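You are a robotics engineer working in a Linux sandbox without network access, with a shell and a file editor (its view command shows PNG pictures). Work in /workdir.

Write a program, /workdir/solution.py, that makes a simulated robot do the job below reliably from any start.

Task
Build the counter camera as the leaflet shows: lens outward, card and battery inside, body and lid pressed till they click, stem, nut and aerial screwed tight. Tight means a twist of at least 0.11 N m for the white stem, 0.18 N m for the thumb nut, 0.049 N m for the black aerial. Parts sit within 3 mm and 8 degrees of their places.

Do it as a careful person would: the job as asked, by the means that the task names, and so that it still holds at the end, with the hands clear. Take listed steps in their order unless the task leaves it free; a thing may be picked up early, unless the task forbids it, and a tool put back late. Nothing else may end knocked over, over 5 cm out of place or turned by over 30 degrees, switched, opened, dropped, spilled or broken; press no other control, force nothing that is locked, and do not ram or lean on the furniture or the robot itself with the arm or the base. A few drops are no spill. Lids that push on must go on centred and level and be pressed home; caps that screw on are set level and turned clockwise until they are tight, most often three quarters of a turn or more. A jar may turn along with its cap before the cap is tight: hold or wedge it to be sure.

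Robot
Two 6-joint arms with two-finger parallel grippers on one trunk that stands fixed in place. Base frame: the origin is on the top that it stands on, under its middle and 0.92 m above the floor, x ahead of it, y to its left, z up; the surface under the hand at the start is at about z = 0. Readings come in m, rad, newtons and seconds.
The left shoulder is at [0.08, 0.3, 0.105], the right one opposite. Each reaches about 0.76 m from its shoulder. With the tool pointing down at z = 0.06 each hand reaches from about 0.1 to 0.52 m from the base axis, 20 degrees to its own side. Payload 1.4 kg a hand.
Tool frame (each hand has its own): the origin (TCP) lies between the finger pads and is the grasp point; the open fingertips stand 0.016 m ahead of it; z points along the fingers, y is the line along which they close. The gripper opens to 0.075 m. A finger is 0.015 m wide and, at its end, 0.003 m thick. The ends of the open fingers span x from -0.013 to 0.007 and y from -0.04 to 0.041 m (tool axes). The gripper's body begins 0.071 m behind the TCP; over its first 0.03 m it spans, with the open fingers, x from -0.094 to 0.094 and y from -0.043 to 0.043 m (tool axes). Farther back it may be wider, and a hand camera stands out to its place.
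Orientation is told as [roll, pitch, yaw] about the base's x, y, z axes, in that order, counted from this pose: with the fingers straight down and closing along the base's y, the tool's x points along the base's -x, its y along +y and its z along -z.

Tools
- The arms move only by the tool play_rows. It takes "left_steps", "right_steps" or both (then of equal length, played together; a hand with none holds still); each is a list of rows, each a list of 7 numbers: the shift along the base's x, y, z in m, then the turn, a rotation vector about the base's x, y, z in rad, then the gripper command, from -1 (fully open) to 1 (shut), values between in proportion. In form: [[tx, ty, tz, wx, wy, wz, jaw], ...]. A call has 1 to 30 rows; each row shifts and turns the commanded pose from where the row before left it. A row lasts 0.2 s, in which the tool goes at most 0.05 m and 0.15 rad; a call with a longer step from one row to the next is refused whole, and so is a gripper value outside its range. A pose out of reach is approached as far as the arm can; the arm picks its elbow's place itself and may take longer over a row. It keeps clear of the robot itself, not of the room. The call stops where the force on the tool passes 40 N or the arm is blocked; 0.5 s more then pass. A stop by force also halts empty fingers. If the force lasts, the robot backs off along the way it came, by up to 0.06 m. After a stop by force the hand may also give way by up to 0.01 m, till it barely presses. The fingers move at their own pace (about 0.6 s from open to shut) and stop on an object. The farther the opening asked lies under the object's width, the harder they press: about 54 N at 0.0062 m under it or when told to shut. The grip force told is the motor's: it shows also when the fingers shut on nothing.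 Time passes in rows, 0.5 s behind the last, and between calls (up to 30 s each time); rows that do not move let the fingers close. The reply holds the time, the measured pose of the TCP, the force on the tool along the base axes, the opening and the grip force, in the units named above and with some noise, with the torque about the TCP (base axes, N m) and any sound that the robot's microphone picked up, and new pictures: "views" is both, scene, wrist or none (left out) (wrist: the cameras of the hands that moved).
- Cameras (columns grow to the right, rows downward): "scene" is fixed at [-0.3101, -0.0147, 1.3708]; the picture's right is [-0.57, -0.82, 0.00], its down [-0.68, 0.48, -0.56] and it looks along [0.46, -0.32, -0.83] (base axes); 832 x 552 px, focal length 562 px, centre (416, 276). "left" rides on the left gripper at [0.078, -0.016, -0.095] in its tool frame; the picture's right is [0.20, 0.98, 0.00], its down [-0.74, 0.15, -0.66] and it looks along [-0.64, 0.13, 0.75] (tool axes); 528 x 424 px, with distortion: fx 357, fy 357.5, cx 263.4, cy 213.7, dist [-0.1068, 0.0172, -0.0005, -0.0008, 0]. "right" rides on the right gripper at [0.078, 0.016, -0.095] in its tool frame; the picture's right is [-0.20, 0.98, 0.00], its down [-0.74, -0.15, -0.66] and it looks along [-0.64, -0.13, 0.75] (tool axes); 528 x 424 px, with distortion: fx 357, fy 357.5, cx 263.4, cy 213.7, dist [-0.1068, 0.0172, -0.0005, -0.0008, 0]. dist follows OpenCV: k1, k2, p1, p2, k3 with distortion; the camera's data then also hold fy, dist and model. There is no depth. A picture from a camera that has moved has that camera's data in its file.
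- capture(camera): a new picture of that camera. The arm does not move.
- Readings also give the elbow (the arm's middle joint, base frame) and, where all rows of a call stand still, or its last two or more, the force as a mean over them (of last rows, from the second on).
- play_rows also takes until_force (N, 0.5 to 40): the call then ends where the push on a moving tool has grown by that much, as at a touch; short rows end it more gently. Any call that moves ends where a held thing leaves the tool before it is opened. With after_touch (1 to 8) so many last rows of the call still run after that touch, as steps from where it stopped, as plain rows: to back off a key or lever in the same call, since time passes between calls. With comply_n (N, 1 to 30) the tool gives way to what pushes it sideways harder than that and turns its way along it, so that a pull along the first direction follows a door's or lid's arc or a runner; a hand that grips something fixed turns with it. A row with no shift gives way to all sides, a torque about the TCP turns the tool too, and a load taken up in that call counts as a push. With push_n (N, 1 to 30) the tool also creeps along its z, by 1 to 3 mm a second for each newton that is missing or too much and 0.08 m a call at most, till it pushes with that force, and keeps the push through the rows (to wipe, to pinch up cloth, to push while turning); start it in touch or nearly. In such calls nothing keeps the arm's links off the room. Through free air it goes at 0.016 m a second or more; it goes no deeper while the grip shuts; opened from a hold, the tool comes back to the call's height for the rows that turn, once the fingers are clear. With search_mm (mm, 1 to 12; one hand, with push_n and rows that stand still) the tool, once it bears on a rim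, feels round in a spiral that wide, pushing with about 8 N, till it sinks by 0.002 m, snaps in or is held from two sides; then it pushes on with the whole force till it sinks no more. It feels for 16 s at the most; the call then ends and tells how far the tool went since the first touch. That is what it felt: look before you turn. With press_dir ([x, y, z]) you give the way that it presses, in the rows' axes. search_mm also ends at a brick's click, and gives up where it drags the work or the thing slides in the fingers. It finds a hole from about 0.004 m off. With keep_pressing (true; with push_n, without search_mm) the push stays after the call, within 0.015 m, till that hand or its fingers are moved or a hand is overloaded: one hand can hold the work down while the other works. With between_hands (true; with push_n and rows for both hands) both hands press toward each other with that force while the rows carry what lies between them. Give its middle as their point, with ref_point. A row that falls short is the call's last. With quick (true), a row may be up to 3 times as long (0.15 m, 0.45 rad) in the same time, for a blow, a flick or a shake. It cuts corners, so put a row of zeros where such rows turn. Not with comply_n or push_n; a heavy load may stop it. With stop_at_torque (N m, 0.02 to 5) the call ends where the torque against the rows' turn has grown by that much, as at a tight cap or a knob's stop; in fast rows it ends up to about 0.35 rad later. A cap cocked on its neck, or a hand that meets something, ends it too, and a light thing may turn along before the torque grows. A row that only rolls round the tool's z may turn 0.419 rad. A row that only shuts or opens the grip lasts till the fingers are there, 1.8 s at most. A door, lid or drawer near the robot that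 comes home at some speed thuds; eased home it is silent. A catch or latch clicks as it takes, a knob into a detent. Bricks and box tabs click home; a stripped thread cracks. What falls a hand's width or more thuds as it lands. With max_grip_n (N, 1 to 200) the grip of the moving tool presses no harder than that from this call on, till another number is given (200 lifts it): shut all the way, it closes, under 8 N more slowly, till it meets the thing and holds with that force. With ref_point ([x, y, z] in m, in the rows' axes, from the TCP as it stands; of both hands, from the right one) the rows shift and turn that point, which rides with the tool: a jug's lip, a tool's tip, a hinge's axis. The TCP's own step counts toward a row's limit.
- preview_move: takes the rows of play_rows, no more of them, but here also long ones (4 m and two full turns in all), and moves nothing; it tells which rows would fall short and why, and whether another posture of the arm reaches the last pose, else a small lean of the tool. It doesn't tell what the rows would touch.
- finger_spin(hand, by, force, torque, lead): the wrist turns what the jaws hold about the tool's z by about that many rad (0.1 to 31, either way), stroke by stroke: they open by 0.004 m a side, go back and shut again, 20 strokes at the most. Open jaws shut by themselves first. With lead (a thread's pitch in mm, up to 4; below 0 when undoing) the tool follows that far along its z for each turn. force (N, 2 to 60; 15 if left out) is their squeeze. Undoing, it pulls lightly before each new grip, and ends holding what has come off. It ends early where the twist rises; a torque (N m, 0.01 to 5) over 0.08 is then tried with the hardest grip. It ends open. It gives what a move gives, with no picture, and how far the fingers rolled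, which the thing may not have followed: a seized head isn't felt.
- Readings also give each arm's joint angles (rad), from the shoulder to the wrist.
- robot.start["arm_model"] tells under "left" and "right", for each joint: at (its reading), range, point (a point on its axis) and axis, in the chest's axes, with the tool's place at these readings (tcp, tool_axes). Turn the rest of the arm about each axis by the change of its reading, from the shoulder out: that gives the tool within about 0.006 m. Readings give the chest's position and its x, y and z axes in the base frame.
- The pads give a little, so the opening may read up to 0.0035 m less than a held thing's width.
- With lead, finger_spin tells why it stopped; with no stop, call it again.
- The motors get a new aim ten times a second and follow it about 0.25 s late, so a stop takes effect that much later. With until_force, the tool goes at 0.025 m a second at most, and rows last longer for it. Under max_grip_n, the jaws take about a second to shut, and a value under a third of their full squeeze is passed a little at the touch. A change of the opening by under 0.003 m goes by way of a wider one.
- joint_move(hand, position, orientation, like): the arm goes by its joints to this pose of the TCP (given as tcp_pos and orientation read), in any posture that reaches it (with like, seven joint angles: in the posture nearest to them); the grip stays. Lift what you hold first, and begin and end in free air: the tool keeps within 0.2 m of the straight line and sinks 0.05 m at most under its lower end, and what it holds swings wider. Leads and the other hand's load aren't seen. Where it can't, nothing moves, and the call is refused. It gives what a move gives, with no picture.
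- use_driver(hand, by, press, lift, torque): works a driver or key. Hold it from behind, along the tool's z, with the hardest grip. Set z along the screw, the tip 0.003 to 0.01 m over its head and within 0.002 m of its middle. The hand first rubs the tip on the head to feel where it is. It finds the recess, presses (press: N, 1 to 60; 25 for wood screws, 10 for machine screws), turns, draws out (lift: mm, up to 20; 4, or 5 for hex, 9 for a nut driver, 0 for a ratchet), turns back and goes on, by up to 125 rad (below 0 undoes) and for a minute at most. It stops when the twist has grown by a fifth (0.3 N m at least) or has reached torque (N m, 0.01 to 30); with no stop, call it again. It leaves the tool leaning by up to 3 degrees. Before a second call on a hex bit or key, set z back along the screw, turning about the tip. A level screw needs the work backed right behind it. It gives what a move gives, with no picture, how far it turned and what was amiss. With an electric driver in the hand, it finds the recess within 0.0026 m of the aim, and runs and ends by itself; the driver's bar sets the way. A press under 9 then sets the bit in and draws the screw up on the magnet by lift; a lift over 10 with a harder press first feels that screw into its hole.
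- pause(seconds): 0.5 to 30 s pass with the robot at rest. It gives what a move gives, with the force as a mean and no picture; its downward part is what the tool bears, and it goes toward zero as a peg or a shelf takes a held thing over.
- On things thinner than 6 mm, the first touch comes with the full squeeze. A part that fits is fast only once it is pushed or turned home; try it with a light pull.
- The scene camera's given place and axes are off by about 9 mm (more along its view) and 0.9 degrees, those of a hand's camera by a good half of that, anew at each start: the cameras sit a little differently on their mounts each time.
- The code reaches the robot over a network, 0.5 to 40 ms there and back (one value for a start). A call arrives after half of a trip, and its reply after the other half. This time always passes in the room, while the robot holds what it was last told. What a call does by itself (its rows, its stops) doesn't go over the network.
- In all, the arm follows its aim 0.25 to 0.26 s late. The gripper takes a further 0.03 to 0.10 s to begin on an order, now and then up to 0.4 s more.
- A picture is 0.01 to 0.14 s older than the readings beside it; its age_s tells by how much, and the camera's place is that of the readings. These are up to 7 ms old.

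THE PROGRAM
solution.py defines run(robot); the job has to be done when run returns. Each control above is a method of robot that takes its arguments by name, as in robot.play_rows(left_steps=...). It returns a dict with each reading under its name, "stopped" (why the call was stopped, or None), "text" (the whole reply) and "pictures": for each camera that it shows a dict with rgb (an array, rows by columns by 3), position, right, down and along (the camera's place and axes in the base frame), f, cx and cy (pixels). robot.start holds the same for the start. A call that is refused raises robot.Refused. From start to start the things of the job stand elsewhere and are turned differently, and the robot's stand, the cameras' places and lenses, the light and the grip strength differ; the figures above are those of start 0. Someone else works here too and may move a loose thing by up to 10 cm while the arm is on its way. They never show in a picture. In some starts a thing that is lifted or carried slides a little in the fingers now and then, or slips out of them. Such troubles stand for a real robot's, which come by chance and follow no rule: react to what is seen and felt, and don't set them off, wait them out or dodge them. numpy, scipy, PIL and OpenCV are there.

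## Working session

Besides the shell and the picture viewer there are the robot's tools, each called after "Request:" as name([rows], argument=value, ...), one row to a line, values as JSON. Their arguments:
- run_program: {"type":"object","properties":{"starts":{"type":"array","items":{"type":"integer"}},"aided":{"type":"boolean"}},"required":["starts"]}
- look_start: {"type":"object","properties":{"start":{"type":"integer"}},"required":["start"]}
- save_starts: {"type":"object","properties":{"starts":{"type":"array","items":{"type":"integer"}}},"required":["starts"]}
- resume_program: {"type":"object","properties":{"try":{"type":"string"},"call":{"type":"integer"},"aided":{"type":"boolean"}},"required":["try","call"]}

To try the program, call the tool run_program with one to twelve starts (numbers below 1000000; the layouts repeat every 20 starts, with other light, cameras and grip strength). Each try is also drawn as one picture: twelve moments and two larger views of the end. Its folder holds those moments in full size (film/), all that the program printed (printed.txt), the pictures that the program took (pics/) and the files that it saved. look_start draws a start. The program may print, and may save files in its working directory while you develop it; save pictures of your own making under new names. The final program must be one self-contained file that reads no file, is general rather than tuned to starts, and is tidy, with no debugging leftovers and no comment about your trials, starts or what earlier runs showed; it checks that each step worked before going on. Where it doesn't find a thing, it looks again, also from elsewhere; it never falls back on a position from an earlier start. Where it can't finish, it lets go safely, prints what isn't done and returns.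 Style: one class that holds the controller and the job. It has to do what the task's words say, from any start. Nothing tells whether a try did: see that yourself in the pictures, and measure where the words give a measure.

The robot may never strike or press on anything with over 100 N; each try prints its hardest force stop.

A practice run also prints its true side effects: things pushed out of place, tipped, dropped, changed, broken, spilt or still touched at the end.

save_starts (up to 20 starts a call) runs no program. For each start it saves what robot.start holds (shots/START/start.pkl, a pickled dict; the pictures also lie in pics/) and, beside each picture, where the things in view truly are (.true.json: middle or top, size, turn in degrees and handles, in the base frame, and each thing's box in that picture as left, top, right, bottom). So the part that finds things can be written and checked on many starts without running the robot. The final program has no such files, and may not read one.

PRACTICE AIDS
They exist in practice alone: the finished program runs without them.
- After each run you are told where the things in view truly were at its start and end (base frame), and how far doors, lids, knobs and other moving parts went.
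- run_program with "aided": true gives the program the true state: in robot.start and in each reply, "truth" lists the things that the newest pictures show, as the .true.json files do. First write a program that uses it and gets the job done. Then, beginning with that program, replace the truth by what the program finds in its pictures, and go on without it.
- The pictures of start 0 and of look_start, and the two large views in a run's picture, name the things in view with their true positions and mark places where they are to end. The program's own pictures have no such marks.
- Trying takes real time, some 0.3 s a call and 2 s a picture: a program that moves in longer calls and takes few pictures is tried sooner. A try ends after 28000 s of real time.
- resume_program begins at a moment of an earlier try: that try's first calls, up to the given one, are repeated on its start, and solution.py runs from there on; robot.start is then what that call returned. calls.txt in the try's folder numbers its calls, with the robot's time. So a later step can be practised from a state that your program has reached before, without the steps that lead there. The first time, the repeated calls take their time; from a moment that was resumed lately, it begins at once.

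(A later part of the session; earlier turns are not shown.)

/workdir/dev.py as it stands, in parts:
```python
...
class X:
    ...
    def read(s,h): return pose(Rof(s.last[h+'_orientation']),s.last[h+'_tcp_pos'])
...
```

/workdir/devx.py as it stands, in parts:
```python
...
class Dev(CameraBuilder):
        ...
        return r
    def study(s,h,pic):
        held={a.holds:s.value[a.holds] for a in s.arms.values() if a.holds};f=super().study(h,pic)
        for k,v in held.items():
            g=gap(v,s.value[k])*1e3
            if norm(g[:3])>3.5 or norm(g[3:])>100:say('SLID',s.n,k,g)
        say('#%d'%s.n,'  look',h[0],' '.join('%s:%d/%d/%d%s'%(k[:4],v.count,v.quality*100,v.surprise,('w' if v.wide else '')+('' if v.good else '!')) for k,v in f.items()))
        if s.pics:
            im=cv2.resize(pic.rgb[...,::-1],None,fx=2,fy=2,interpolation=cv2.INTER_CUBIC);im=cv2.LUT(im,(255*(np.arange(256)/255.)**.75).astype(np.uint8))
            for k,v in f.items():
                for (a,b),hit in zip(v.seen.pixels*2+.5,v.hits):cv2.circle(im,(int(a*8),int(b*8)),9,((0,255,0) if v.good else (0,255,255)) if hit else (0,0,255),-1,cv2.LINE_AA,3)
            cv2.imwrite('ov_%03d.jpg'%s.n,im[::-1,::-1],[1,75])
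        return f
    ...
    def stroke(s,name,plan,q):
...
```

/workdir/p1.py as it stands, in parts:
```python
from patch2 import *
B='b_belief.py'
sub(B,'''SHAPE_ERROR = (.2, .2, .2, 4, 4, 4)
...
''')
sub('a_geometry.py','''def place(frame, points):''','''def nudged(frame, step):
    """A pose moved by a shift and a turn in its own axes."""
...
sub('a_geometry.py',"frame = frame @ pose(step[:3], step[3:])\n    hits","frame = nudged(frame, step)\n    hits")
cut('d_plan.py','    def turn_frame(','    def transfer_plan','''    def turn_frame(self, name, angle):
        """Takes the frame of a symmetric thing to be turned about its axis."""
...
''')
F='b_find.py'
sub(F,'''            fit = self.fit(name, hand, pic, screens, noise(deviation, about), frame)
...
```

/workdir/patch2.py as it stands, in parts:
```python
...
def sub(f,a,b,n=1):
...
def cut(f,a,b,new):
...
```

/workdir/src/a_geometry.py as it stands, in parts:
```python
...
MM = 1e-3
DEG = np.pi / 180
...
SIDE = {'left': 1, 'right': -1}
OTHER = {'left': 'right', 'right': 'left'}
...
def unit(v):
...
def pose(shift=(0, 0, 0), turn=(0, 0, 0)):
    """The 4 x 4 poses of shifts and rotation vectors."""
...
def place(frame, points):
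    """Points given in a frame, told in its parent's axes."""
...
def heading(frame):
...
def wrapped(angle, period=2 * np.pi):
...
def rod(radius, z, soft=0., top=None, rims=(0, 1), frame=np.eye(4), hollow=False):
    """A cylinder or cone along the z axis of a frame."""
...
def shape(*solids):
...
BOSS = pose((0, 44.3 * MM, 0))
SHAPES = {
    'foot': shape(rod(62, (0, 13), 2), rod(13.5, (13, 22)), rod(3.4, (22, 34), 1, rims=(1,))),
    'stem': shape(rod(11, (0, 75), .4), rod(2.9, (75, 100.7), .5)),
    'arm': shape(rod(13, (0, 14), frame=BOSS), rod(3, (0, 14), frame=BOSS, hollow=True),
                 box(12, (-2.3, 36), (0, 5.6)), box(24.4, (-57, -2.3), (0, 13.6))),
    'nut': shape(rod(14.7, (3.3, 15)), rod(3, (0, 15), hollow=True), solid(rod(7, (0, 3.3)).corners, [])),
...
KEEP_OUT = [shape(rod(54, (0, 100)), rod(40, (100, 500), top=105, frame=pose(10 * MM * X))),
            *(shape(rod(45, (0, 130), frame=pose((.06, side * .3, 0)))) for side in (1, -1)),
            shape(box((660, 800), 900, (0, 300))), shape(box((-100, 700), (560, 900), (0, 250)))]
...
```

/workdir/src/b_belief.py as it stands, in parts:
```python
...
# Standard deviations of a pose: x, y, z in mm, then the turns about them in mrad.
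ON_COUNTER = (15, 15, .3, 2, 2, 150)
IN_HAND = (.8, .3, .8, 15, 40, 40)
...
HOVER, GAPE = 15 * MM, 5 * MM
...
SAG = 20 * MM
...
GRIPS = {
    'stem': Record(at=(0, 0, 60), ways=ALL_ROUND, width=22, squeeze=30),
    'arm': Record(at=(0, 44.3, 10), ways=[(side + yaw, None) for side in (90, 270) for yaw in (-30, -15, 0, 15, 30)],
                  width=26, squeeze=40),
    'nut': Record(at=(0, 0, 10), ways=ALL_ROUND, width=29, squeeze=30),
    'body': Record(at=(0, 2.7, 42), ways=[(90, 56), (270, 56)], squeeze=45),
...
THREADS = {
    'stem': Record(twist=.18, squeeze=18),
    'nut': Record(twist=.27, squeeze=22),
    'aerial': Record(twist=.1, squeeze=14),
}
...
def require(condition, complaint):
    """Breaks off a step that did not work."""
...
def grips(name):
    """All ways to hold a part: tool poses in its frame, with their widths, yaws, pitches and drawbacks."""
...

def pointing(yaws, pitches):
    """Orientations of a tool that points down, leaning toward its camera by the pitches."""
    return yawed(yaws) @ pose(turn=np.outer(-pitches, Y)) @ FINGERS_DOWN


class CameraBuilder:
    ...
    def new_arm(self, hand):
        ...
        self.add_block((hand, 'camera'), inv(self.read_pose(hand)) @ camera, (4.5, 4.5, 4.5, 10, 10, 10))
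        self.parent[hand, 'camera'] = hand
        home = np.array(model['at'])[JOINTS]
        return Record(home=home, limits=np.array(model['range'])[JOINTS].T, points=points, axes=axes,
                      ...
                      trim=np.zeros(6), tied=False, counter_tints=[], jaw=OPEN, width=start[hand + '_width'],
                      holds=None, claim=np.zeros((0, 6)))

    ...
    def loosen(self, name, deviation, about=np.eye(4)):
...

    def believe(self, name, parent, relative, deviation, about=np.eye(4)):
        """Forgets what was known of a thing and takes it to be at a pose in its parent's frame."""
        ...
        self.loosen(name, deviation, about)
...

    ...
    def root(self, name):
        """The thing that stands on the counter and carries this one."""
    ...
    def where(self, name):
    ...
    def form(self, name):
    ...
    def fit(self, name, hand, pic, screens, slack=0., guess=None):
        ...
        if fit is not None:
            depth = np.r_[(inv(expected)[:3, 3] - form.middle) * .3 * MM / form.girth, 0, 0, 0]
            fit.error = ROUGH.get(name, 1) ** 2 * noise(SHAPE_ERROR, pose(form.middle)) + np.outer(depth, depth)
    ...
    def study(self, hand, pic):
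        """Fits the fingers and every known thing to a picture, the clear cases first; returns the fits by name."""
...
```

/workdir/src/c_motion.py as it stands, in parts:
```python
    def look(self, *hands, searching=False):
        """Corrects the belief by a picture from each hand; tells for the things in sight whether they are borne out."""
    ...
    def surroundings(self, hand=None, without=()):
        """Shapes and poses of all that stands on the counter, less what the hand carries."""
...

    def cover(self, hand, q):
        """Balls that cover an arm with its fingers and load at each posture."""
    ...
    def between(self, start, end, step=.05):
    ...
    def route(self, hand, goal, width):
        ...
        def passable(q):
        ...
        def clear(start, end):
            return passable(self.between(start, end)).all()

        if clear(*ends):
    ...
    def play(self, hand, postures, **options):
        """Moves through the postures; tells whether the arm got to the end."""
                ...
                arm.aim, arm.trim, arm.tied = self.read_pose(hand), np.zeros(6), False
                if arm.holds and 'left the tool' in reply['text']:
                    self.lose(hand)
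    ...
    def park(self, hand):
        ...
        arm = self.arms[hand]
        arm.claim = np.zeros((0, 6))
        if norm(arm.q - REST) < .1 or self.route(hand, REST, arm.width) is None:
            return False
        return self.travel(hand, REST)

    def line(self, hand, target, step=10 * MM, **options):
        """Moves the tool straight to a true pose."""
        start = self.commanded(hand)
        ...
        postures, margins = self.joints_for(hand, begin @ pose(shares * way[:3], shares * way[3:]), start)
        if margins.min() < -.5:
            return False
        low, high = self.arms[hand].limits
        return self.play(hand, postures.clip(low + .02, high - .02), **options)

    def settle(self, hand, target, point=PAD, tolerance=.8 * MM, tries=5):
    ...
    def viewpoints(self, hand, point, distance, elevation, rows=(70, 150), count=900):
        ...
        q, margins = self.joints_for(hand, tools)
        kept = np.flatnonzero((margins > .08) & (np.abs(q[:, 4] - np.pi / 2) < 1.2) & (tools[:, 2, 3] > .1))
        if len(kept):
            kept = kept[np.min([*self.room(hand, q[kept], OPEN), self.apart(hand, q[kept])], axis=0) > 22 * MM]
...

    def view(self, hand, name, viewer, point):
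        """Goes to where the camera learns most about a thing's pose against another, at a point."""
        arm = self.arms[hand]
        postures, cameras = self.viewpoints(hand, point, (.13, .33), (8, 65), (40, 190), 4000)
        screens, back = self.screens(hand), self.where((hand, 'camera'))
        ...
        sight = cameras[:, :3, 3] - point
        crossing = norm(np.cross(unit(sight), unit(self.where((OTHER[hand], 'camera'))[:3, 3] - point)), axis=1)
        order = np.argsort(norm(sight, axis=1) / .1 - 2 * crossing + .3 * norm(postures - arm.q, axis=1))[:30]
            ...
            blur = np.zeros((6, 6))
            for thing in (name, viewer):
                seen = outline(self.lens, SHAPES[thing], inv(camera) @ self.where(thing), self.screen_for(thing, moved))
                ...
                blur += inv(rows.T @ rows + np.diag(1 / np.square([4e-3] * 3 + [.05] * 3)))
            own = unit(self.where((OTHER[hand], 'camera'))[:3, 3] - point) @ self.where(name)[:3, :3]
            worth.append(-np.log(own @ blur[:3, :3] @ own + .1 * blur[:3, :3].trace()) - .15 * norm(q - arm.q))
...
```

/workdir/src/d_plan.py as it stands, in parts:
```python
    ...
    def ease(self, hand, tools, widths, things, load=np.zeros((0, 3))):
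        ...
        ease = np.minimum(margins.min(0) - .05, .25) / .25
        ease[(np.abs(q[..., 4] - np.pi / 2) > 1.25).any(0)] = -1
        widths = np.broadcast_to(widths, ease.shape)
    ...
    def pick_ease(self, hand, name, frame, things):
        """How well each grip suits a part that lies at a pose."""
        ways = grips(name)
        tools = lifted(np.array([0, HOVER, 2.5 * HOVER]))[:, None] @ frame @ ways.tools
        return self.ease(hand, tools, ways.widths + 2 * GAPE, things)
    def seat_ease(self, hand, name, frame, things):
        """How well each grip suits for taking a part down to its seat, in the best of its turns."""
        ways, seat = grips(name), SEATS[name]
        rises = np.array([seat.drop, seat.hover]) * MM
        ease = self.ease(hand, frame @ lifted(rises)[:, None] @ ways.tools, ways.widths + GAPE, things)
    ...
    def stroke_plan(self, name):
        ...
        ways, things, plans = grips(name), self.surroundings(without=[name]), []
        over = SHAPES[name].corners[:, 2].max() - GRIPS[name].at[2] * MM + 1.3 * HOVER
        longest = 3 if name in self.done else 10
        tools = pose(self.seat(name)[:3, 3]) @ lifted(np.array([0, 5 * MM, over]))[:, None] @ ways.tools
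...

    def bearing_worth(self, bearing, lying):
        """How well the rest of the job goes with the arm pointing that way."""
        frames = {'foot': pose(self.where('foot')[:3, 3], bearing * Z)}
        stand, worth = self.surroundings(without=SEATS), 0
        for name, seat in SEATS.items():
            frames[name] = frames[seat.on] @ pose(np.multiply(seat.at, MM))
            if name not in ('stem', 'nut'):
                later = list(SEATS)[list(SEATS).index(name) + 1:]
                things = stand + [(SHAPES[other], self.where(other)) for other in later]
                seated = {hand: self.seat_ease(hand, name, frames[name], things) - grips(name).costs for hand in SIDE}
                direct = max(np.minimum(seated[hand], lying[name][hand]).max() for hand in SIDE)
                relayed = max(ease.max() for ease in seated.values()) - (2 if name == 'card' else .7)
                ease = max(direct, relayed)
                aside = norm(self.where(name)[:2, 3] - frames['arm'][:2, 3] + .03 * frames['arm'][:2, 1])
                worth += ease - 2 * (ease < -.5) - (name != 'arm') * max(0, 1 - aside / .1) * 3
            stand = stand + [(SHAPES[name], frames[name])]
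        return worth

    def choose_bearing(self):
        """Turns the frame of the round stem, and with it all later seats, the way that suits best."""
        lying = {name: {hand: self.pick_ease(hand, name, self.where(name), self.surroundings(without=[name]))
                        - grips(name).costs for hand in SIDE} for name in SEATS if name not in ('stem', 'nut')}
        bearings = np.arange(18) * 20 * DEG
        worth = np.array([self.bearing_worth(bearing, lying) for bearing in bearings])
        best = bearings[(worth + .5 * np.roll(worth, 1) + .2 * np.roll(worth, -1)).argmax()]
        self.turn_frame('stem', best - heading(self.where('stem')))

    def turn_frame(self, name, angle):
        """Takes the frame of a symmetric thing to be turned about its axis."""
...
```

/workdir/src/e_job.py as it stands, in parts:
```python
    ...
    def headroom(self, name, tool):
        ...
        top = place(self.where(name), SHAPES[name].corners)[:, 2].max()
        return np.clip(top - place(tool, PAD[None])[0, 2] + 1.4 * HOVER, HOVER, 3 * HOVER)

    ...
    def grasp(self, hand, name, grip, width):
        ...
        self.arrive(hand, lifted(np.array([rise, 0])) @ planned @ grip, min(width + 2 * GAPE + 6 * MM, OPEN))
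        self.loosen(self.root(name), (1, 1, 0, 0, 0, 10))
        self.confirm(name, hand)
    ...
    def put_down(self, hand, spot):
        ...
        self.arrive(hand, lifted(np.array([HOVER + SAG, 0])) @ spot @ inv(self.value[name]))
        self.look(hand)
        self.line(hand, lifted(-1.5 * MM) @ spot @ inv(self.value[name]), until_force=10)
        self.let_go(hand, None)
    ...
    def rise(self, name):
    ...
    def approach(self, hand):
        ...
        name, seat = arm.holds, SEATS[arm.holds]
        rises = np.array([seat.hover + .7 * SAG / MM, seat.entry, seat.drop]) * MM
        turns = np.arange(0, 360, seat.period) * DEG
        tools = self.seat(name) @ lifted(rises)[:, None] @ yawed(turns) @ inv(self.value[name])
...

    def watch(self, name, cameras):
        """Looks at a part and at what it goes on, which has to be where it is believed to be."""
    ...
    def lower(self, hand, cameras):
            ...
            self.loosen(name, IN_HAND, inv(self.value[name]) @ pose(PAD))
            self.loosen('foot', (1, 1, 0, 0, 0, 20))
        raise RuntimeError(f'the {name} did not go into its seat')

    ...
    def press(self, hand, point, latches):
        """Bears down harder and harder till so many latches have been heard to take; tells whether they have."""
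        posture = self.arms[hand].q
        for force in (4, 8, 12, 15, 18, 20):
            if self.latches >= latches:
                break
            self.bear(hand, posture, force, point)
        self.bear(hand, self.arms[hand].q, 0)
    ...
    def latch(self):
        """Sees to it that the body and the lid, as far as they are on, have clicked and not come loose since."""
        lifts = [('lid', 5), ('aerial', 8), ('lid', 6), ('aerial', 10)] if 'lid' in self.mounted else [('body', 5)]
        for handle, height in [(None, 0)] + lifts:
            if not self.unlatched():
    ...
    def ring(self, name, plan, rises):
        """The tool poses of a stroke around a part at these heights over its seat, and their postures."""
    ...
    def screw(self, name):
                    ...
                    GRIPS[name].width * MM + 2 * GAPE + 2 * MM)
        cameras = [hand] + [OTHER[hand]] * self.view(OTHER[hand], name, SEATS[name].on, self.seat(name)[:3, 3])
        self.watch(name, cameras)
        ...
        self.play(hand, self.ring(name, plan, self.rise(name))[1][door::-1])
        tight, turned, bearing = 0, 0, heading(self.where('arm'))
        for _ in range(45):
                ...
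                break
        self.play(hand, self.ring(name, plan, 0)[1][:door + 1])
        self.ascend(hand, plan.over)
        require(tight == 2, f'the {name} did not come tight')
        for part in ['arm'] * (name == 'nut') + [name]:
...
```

View /workdir/v/m.png

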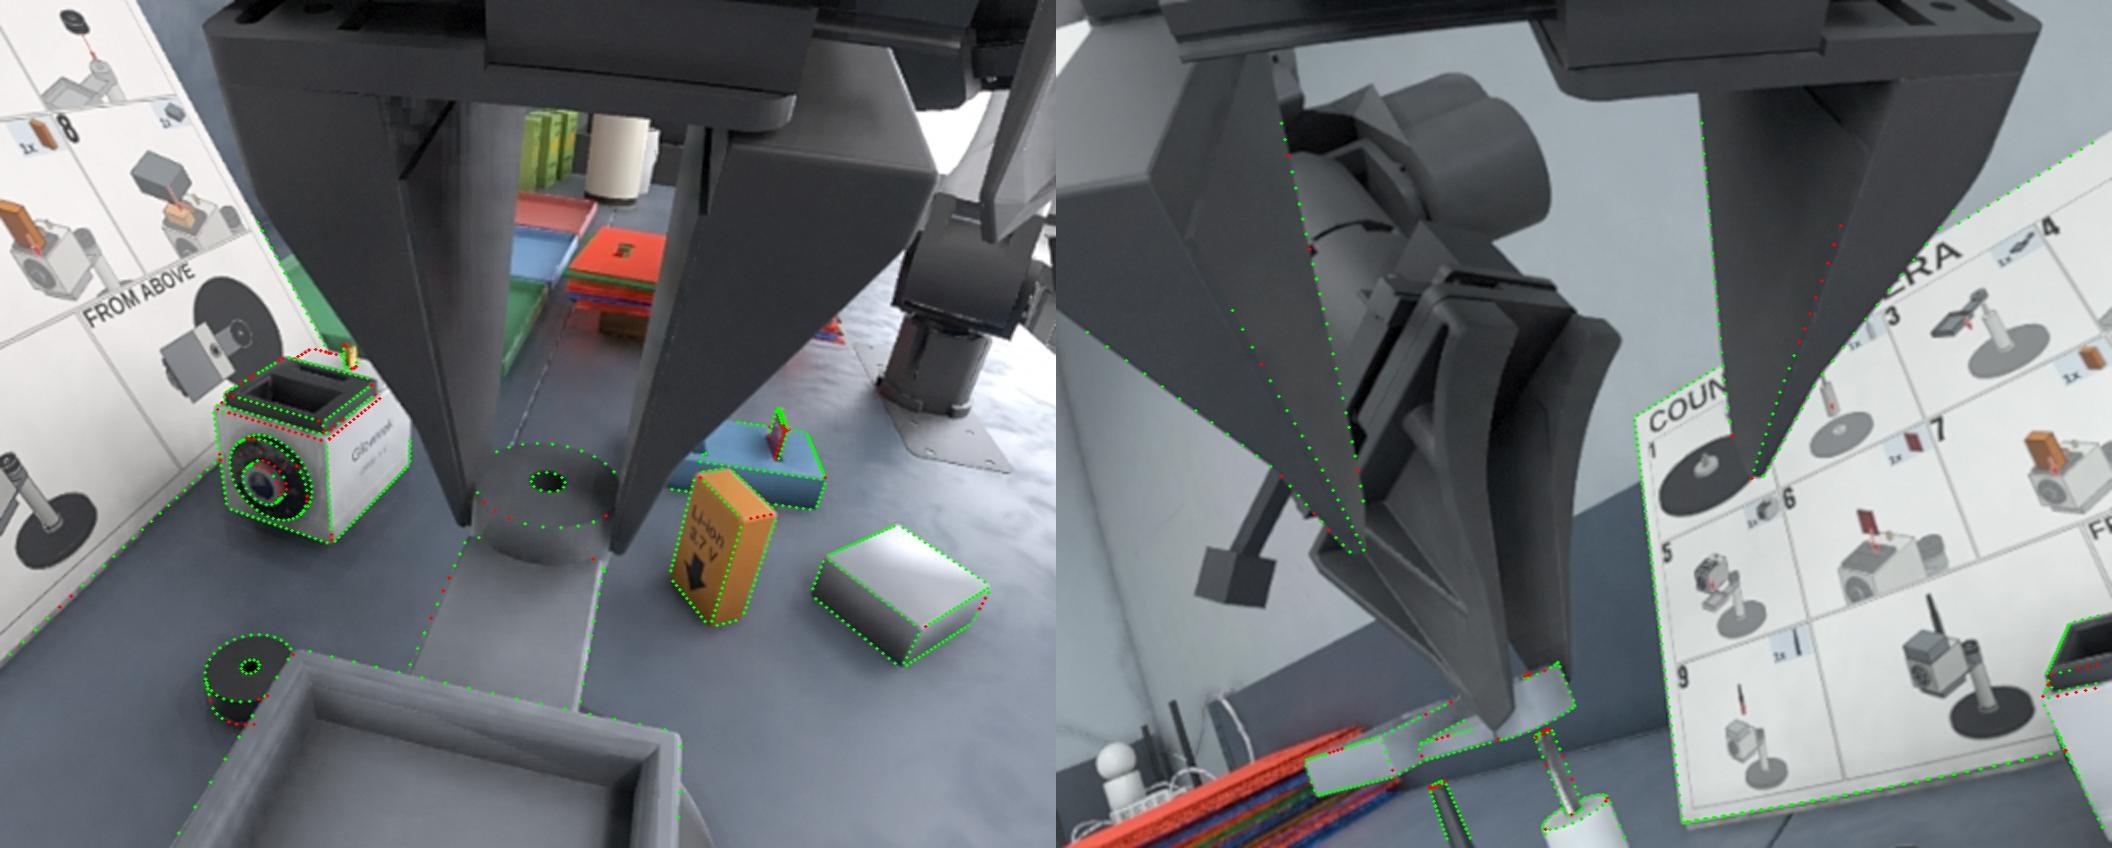

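```bash
cd /workdir && cat > p2.py <<'E'
from patch2 import *
A,B,F,C,D,J='a_geometry.py','b_belief.py','b_find.py','c_motion.py','d_plan.py','e_job.py'
sub(B,"* .3 * MM / form.girth","* .45 * MM / form.girth")
sub(A,"shape(rod(45, (0, 130), frame","shape(rod(60, (0, 135), frame")
sub(B,"holds=None, claim=np.zeros((0, 6)))","holds=None, claim=np.zeros((0, 6)), refused=np.zeros((0, 6)))")
sub(B,'''def pointing(''','''def clearing(name):
    """How far open fingers have to rise from their grip on a part to be well clear of it."""
    return SHAPES[name].corners[:, 2].max() - GRIPS[name].at[2] * MM + 1.3 * HOVER


def pointing(''')
sub(B,'''    def believe(self,''','''    def jostle(self):
        """Allows for the little that the work on it may have shifted the camera."""
        self.loosen('foot', (1, 1, 0, 0, 0, 0))
        if 'arm' in self.mounted:
            self.loosen('arm', (0, 0, 0, 0, 0, 20), BOSS)

    def believe(self,''')
sub(B,"ON_COUNTER = (15, 15, .3, 2, 2, 150)","ON_COUNTER = (15, 15, .3, 2, 2, 100)")
# motion
sub(C,'''            return passable(self.between(start, end)).all()
''','''            stretch = (end - start) * min(1, .15 / np.abs(end - start).max().clip(MM))
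            legs = (start, end, .05), (start, start + stretch, .015), (end - stretch, end, .015)
            return all(passable(self.between(*leg)).all() for leg in legs)
''')
sub(C,'''                if arm.holds and 'left the tool' in reply['text']:''','''                if 'out of reach' in reply['text']:
                    arm.refused = np.vstack([arm.refused, postures[-1]])
                if arm.holds and 'left the tool' in reply['text']:''')
sub(C,'''        """Moves the tool straight to a true pose."""''','''        """Moves the tool straight to a true pose, or as far as it reaches; tells whether it got there."""''')
sub(C,'''        if margins.min() < -.5:
            return False
        low, high = self.arms[hand].limits
        return self.play(hand, postures.clip(low + .02, high - .02), **options)
''','''        reached, (low, high) = np.cumprod(margins > -.5) > 0, self.arms[hand].limits
        return reached[0] and self.play(hand, postures[reached].clip(low + .02, high - .02), **options) and reached[-1]
''')
sub(C,'''        kept = np.flatnonzero((margins > .08) & (np.abs(q[:, 4] - np.pi / 2) < 1.2) & (tools[:, 2, 3] > .1))
''','''        kept = np.flatnonzero((margins > .08) & self.is_sound(hand, q) & (tools[:, 2, 3] > .1))
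''')
sub(C,'''    def cover(self''','''    def is_sound(self, hand, q):
        """Which postures keep the wrist from locking, and lie well off those that the robot has refused."""
        away = norm(q[..., None, :] - self.arms[hand].refused, axis=-1)
        return (np.abs(q[..., 4] - np.pi / 2) < 1.22) & (away > .3).all(-1)

    def cover(self''')
sub(D,"ease[(np.abs(q[..., 4] - np.pi / 2) > 1.25).any(0)] = -1","ease[~self.is_sound(hand, q).all(0)] = -1")
sub(C,'''    def view(self, hand, name, viewer, point):
        """Goes to where the camera learns most about a thing's pose against another, at a point."""
        arm = self.arms[hand]
''','''    def view(self, hand, name, crossed):
        """Goes to where a camera best sees a part at its seat, across the present line of sight of a hand's camera."""
        arm, seat = self.arms[hand], SEATS[name]
        point = place(self.seat(name), np.array([[*GRIPS[name].at[:2], seat.entry]]) * MM)[0]
        blind = unit((self.where((crossed, 'camera'))[:3, 3] - point) * (1, 1, .2))
''')
sub(C,"norm(np.cross(unit(sight), unit(self.where((OTHER[hand], 'camera'))[:3, 3] - point)), axis=1)","norm(np.cross(unit(sight), blind), axis=1)")
sub(C,"for thing in (name, viewer):","for thing in (name, seat.on):")
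sub(C,"own = unit(self.where((OTHER[hand], 'camera'))[:3, 3] - point) @ self.where(name)[:3, :3]","own = blind @ self.where(name)[:3, :3]")
# plans
sub(D,"np.array([0, HOVER, 2.5 * HOVER]))[:, None] @ frame @ ways.tools","np.array([0, HOVER, max(HOVER + SAG, clearing(name))]))[:, None] @ frame @ ways.tools")
sub(D,"rises = np.array([seat.drop, seat.hover]) * MM","rises = np.array([seat.drop * MM, max(seat.hover * MM, seat.drop * MM + clearing(name))])")
sub(D,"over = SHAPES[name].corners[:, 2].max() - GRIPS[name].at[2] * MM + 1.3 * HOVER\n        longest = 3 if name in self.done else 10","over, longest = clearing(name), 3 if name in self.done else 10")
cut(D,"    def bearing_worth","    def turn_frame",'''    def bearing_worth(self, bearing, lying):
        """How well the rest of the job goes with the arm pointing that way; lying tells how the parts can be taken."""
        frames = {'foot': pose(self.where('foot')[:3, 3], bearing * Z)}
        stand, worth = self.surroundings(without=SEATS), 0
        for name, seat in SEATS.items():
            frames[name] = frames[seat.on] @ pose(np.multiply(seat.at, MM))
            if name in lying:
                later = list(SEATS)[list(SEATS).index(name) + 1:]
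                things = stand + [(SHAPES[other], self.where(other)) for other in later]
                seated = np.array([self.seat_ease(hand, name, frames[name], things) for hand in SIDE])
                direct, relayed = (np.where(ease > 0, ease - grips(name).costs, -4).max()
                                   for ease in (np.minimum(seated, lying[name]), seated))
                aside = norm(self.where(name)[:2, 3] - frames['arm'][:2, 2 + 1] + .03 * frames['arm'][:2, 1])
                worth += max(direct, relayed - (4 if name == 'card' else .7)) - (name != 'arm') * max(0, 3 - aside / .033)
            stand = stand + [(SHAPES[name], frames[name])]
        return worth

    def choose_bearing(self):
        """Turns the frame of the round stem, and with it all later seats, the way that suits best with room to spare."""
        lying = {name: [self.pick_ease(hand, name, self.where(name), self.surroundings(without=[name])) for hand in SIDE]
                 for name in SEATS if name not in ('stem', 'nut')}
        bearings = np.arange(24) * 15 * DEG
        worth = np.array([self.bearing_worth(bearing, lying) for bearing in bearings])
        worth = sum(weight * np.roll(worth, shift) for shift, weight in ((-1, .4), (0, 1), (1, .8), (2, .3)))
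        self.turn_frame('stem', bearings[worth.argmax()] - heading(self.where('stem')))

'''.replace('2 + 1','3'))
# job
sub(J,"HOVER, 3 * HOVER)","HOVER, 80 * MM)")
sub(J,"self.loosen(self.root(name), (1, 1, 0, 0, 0, 10))","self.loosen(self.root(name), (1, 1, 0, 0, 0, 0))")
sub(J,"rises = np.array([seat.hover + .7 * SAG / MM, seat.entry, seat.drop]) * MM\n","rises = np.array([seat.hover * MM + .7 * SAG, seat.drop * MM + clearing(name), seat.entry * MM, seat.drop * MM])\n")
cut(J,"        self.look(hand)\n        mouth = place","    def watch",'''        seen = self.look(hand)
        if not self.view(OTHER[hand], name, hand):
            return [hand]
        if not seen.get(seat.on):
            self.cross_check(OTHER[hand], name)
        return [hand, OTHER[hand]]

    def cross_check(self, hand, name):
        """Looks at a part over its seat, and goes on to where it shows from another side."""
        self.look(hand)
        self.view(hand, name, hand)

''')
sub(J,'''            self.loosen('foot', (1, 1, 0, 0, 0, 20))
        raise RuntimeError''','''            self.jostle()
            if attempt % 2 and len(cameras) > 1:
                self.cross_check(cameras[1], name)
        raise RuntimeError''')
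sub(J,"self.loosen('foot', (1, 1, 0, 0, 0, 20))","self.jostle()")
sub(J,"self.view(OTHER[hand], name, SEATS[name].on, self.seat(name)[:3, 3])","self.view(OTHER[hand], name, hand)")
sub(J,'''        posture = self.arms[hand].q
        for force in (4, 8, 12, 15, 18, 20):
            if self.latches >= latches:
                break
''','''        posture, start = self.arms[hand].q, self.where(hand)
        for force in (4, 8, 12, 15, 18, 20):
            if self.latches >= latches or norm((self.where(hand) - start)[:2, 3]) > 8 * MM:
                break
''')
sub(J,"lifts = [('lid', 5), ('aerial', 8), ('lid', 6), ('aerial', 10)] if 'lid' in self.mounted else [('body', 5)]\n        for handle, height in [(None, 0)] + lifts:",
"for handle, height in (None, 0), ('aerial', 8), ('body', 5), ('lid', 5), ('aerial', 10), ('lid', 7):")
cut(J,"        tight, turned, bearing = 0","        self.play(hand, self.ring(name, plan, 0)[1][:door + 1])",'''        stops, stalled, lowest, tight, bearing = 0, 0, np.inf, False, heading(self.where('arm'))
        for _ in range(45):
            stiff = self.stroke(name, plan, THREADS[name].squeeze * np.clip(stalled / (2.5 * np.pi), 1, 2))
            self.watch(name, cameras)
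            stops, stalled = (stops + 1) * stiff, stalled + len(plan.tools) * 15 * DEG
            if self.rise(name) < lowest - .3 * MM:
                lowest, stalled = self.rise(name), 0
            tight = stops > 1 and self.rise(name) < min(stops - .5, 3.5) * MM
            if tight or name in self.done and abs(wrapped(heading(self.where('arm')) - bearing)) > 20 * DEG:
                break
''')
sub(J,"require(tight == 2, f","require(tight, f")
sub(J,'''            arm.claim = np.zeros((0, 6))

    def attempt''','''            arm.claim = np.zeros((0, 6))
        self.jostle()

    def attempt''')
E
python3 p2.py && sh mk.sh && python3 - <<'E'
s=open('/workdir/devx.py').read()
s=s.replace('''    def study(s,h,pic):
        held=''','''    def study(s,h,pic):
        if s.pics:
            os.makedirs('st',exist_ok=True);pickle.dump({k:(v.astype(np.float64) if k=='cov' else v) for k,v in s.__dict__.items() if k not in('robot','lens','reply','zones')}|{'reply':{k:v for k,v in s.reply.items() if k!='pictures'}},open('st/%03d.pkl'%s.n,'wb'))
        held=''')
open('/workdir/devx.py','w').write(s)
E
cat fake.py | head -50; export OMP_NUM_THREADS=1; time python3 fake.py 0 2>&1 | tail -5; tail -3 /tmp/fk0/log.txt; ls -la /tmp/fk0/st | head -3
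```

```text
"""kinematic stand-in for the robot, to shake out errors before a real try"""
import sys,os,pickle,json
from devx import *
class Fake:
    class Refused(Exception):pass
    def __init__(s,n):
        s.start=pickle.load(open(f'/workdir/shots/{n}/start.pkl','rb'));s.st=dict(s.start);s.st['stopped']=None;s.st['text']='';s.m=CameraBuilder(s);T={}
        for c in['scene','left','right']:
            for t in json.load(open(f'/workdir/shots/{n}/pics/000_{c}.true.json'))['things']:T.setdefault(t['name'],t)
        def walk(o):
            if isinstance(o,dict):
                if 'name' in o:yield o
                else:
                    for v in o.values():yield from walk(v)
            elif isinstance(o,(list,tuple)):
                for v in o:yield from walk(v)
        f=f'/workdir/runs/005_start{n}/log.pkl'
        if os.path.exists(f):T={**{o['name']:o for o in walk(pickle.load(open(f,'rb')))},**T}
        s.T={NAMES[k]:v for k,v in T.items() if k in NAMES}
    def play_rows(s,**k):
        s.st=dict(s.st);s.m.reply=s.st;s.st['stopped']='torque' if 'stop_at_torque' in k else None
        for h in SIDE:
            if h+'_steps' not in k:continue
            T=s.m.read_pose(h);q=np.array(s.st[h+'_joint angles'])[JOINTS];assert 0<len(k[h+'_steps'])<=30
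            for r in k[h+'_steps']:
                assert norm(r[:3])<=.05 and norm(r[3:6])<=.15 and abs(r[6])<=1,r
                p=T[:3,3]+r[:3];T=pose(turn=r[3:6])@T;T[:3,3]=p;q,ok=s.m.ideal_joints(h,T,q);lo,hi=s.m.arms[h].limits
                if not ok or (q<lo).any() or (q>hi).any():say('FAKE limit',q*1e3)
            s.st[h+'_tcp_pos']=T[:3,3];s.st[h+'_orientation']=Rotation.from_matrix((T@FINGERS_DOWN)[:3,:3]).as_euler('xyz');s.st[h+'_joint angles']=np.insert(q,2,0);s.st[h+'_width']=max((1-r[6])*OPEN/2,s.held.get(h,0));s.st['t']+=.5+.2*len(k[h+'_steps'])
        return s.st
    held={}
    def capture(s,camera):return dict(pictures={camera:dict(s.start['pictures'][camera],rgb=s.start['pictures'][camera]['rgb']*0)},text='')
    def __getattr__(s,n):return lambda **k:s.st
class Blind(Dev):
    def look(s,*hands,searching=False):
        for h in hands*searching:
            back=inv(s.where((h,'camera')));new=[]
            for k,o in s.robot.T.items():
                p=place(back,np.array([o['centre']]) if k!='leaflet' else place(tpose(o)@yawed(0),np.array([[-.2,-.09,0]])))
                if s.trust[k]<2 and in_view(s.lens,p,30)[0] and norm(p)<.42:
                    s.believe(k,None,tpose(o),(1,1,.3,2,2,5));s.trust[k]+=1;new.append(k)
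            say('glance',h,new)
        return dict.fromkeys(s.known,True)
    def grasp(s,h,name,g,w):
        s.robot.held[h]=w-.001;super().grasp(h,name,g,w)
    def rearm(s,name,n):
        super().rearm(name,n);s.robot.held.clear()
    def retighten(s):
        s.bearings[0]-=.2;super().retighten()
    def let_go(s,h,*a):
The camera is built.
PRINT The camera is built.
#226 t383 play l n11 [334.1 369.2 236.4] F[ 1. -0.  0.] M-0.01 w75.0 g0  
#227 t387 play r n19 [ 334.  -369.3  236.4] F[0. 0. 0.] M0.00 w39.0 g0  
real	1m1.968s
user	0m58.233s
sys	0m1.939s
ls: cannot access '/tmp/fk0/st': No such file or directory
```

```bash
cd /workdir; ls; cat solution.py; wc -l src/*.py sol.py; cat rep.sh; cat lg.sh
```

```text
__pycache__
ba.py
ba2.py
col.py
common.py
det.py
det2.py
dev.py
devx.py
fake.py
fing.pkl
fing.py
fit_0.pkl
fit_12.pkl
fit_16.pkl
fit_23.pkl
fit_8.pkl
fit_9.pkl
kc.py
kin.py
kj.py
leaf.py
lg.sh
mk.sh
mkv.py
mock.py
models.py
mont.py
p1.py
p2.py
patch1.py
patch2.py
pics
rect.py
rep.sh
replay.py
rp.py
runs
shots
show.py
sol.py
sol_old4.py
soldev.py
solution.py
src
src_old1
src_old2
src_old3
src_old4
start0
state.pkl
sv.py
t1.py
t2.py
t3.py
t4.py
t5.py
t6.py
tab.py
tk.py
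v
vis.py
zoom.py
import sys; sys.path.insert(0,'/workdir')
from devx import *
@guard
def run(robot):
    Dev(robot).build()
   478 src/a_geometry.py
   408 src/b_belief.py
   193 src/b_find.py
   353 src/c_motion.py
   122 src/d_plan.py
   416 src/e_job.py
  1970 sol.py
  3940 total
#!/bin/sh
# short digest of runs: rep.sh NNN
for d in runs/$1*; do echo "== $d: $(grep -c ADOPT $d/log.txt) adopt; $(grep snapshot $d/log.txt | grep -v back | awk '{printf "%s@%s ",$3,$5}') $(grep snapshot $d/log.txt | tail -1 | awk '{print $6,$7}')"; grep -A1 "PRINT\|Error" $d/log.txt | grep -v "^--\|^#" | sed 's/PRINT Setback: //; s/=== snapshot back[0-9]* call/@/; s/ t[0-9]* cpu[0-9]*//' | tr '\n' ' ' | cut -c1-700; echo; grep HEARD $d/log.txt | sed "s/HEARD //; s/[][']//g" | tr '\n' ';'; echo; done
#!/bin/sh
# lg.sh RUN FROM TO [grep -v pattern]
awk -v a=$2 -v b=$3 '/^#/{n=substr($1,2)+0} n>=a&&n<=b' runs/$1/log.txt | grep -v "${4:-^===}" | sed "s/ play / /; s/  */ /g; s/\[ /[/g; s/'max_grip_n'/mg/; s/'until_force'/uf/; s/'stop_at_torque'/st/; s/the torque grew by the amount asked; cm/TQ/; s/ t[0-9]* / /; s/\.\([] ]\)/\1/g" | cut -c1-${W:-150}
```

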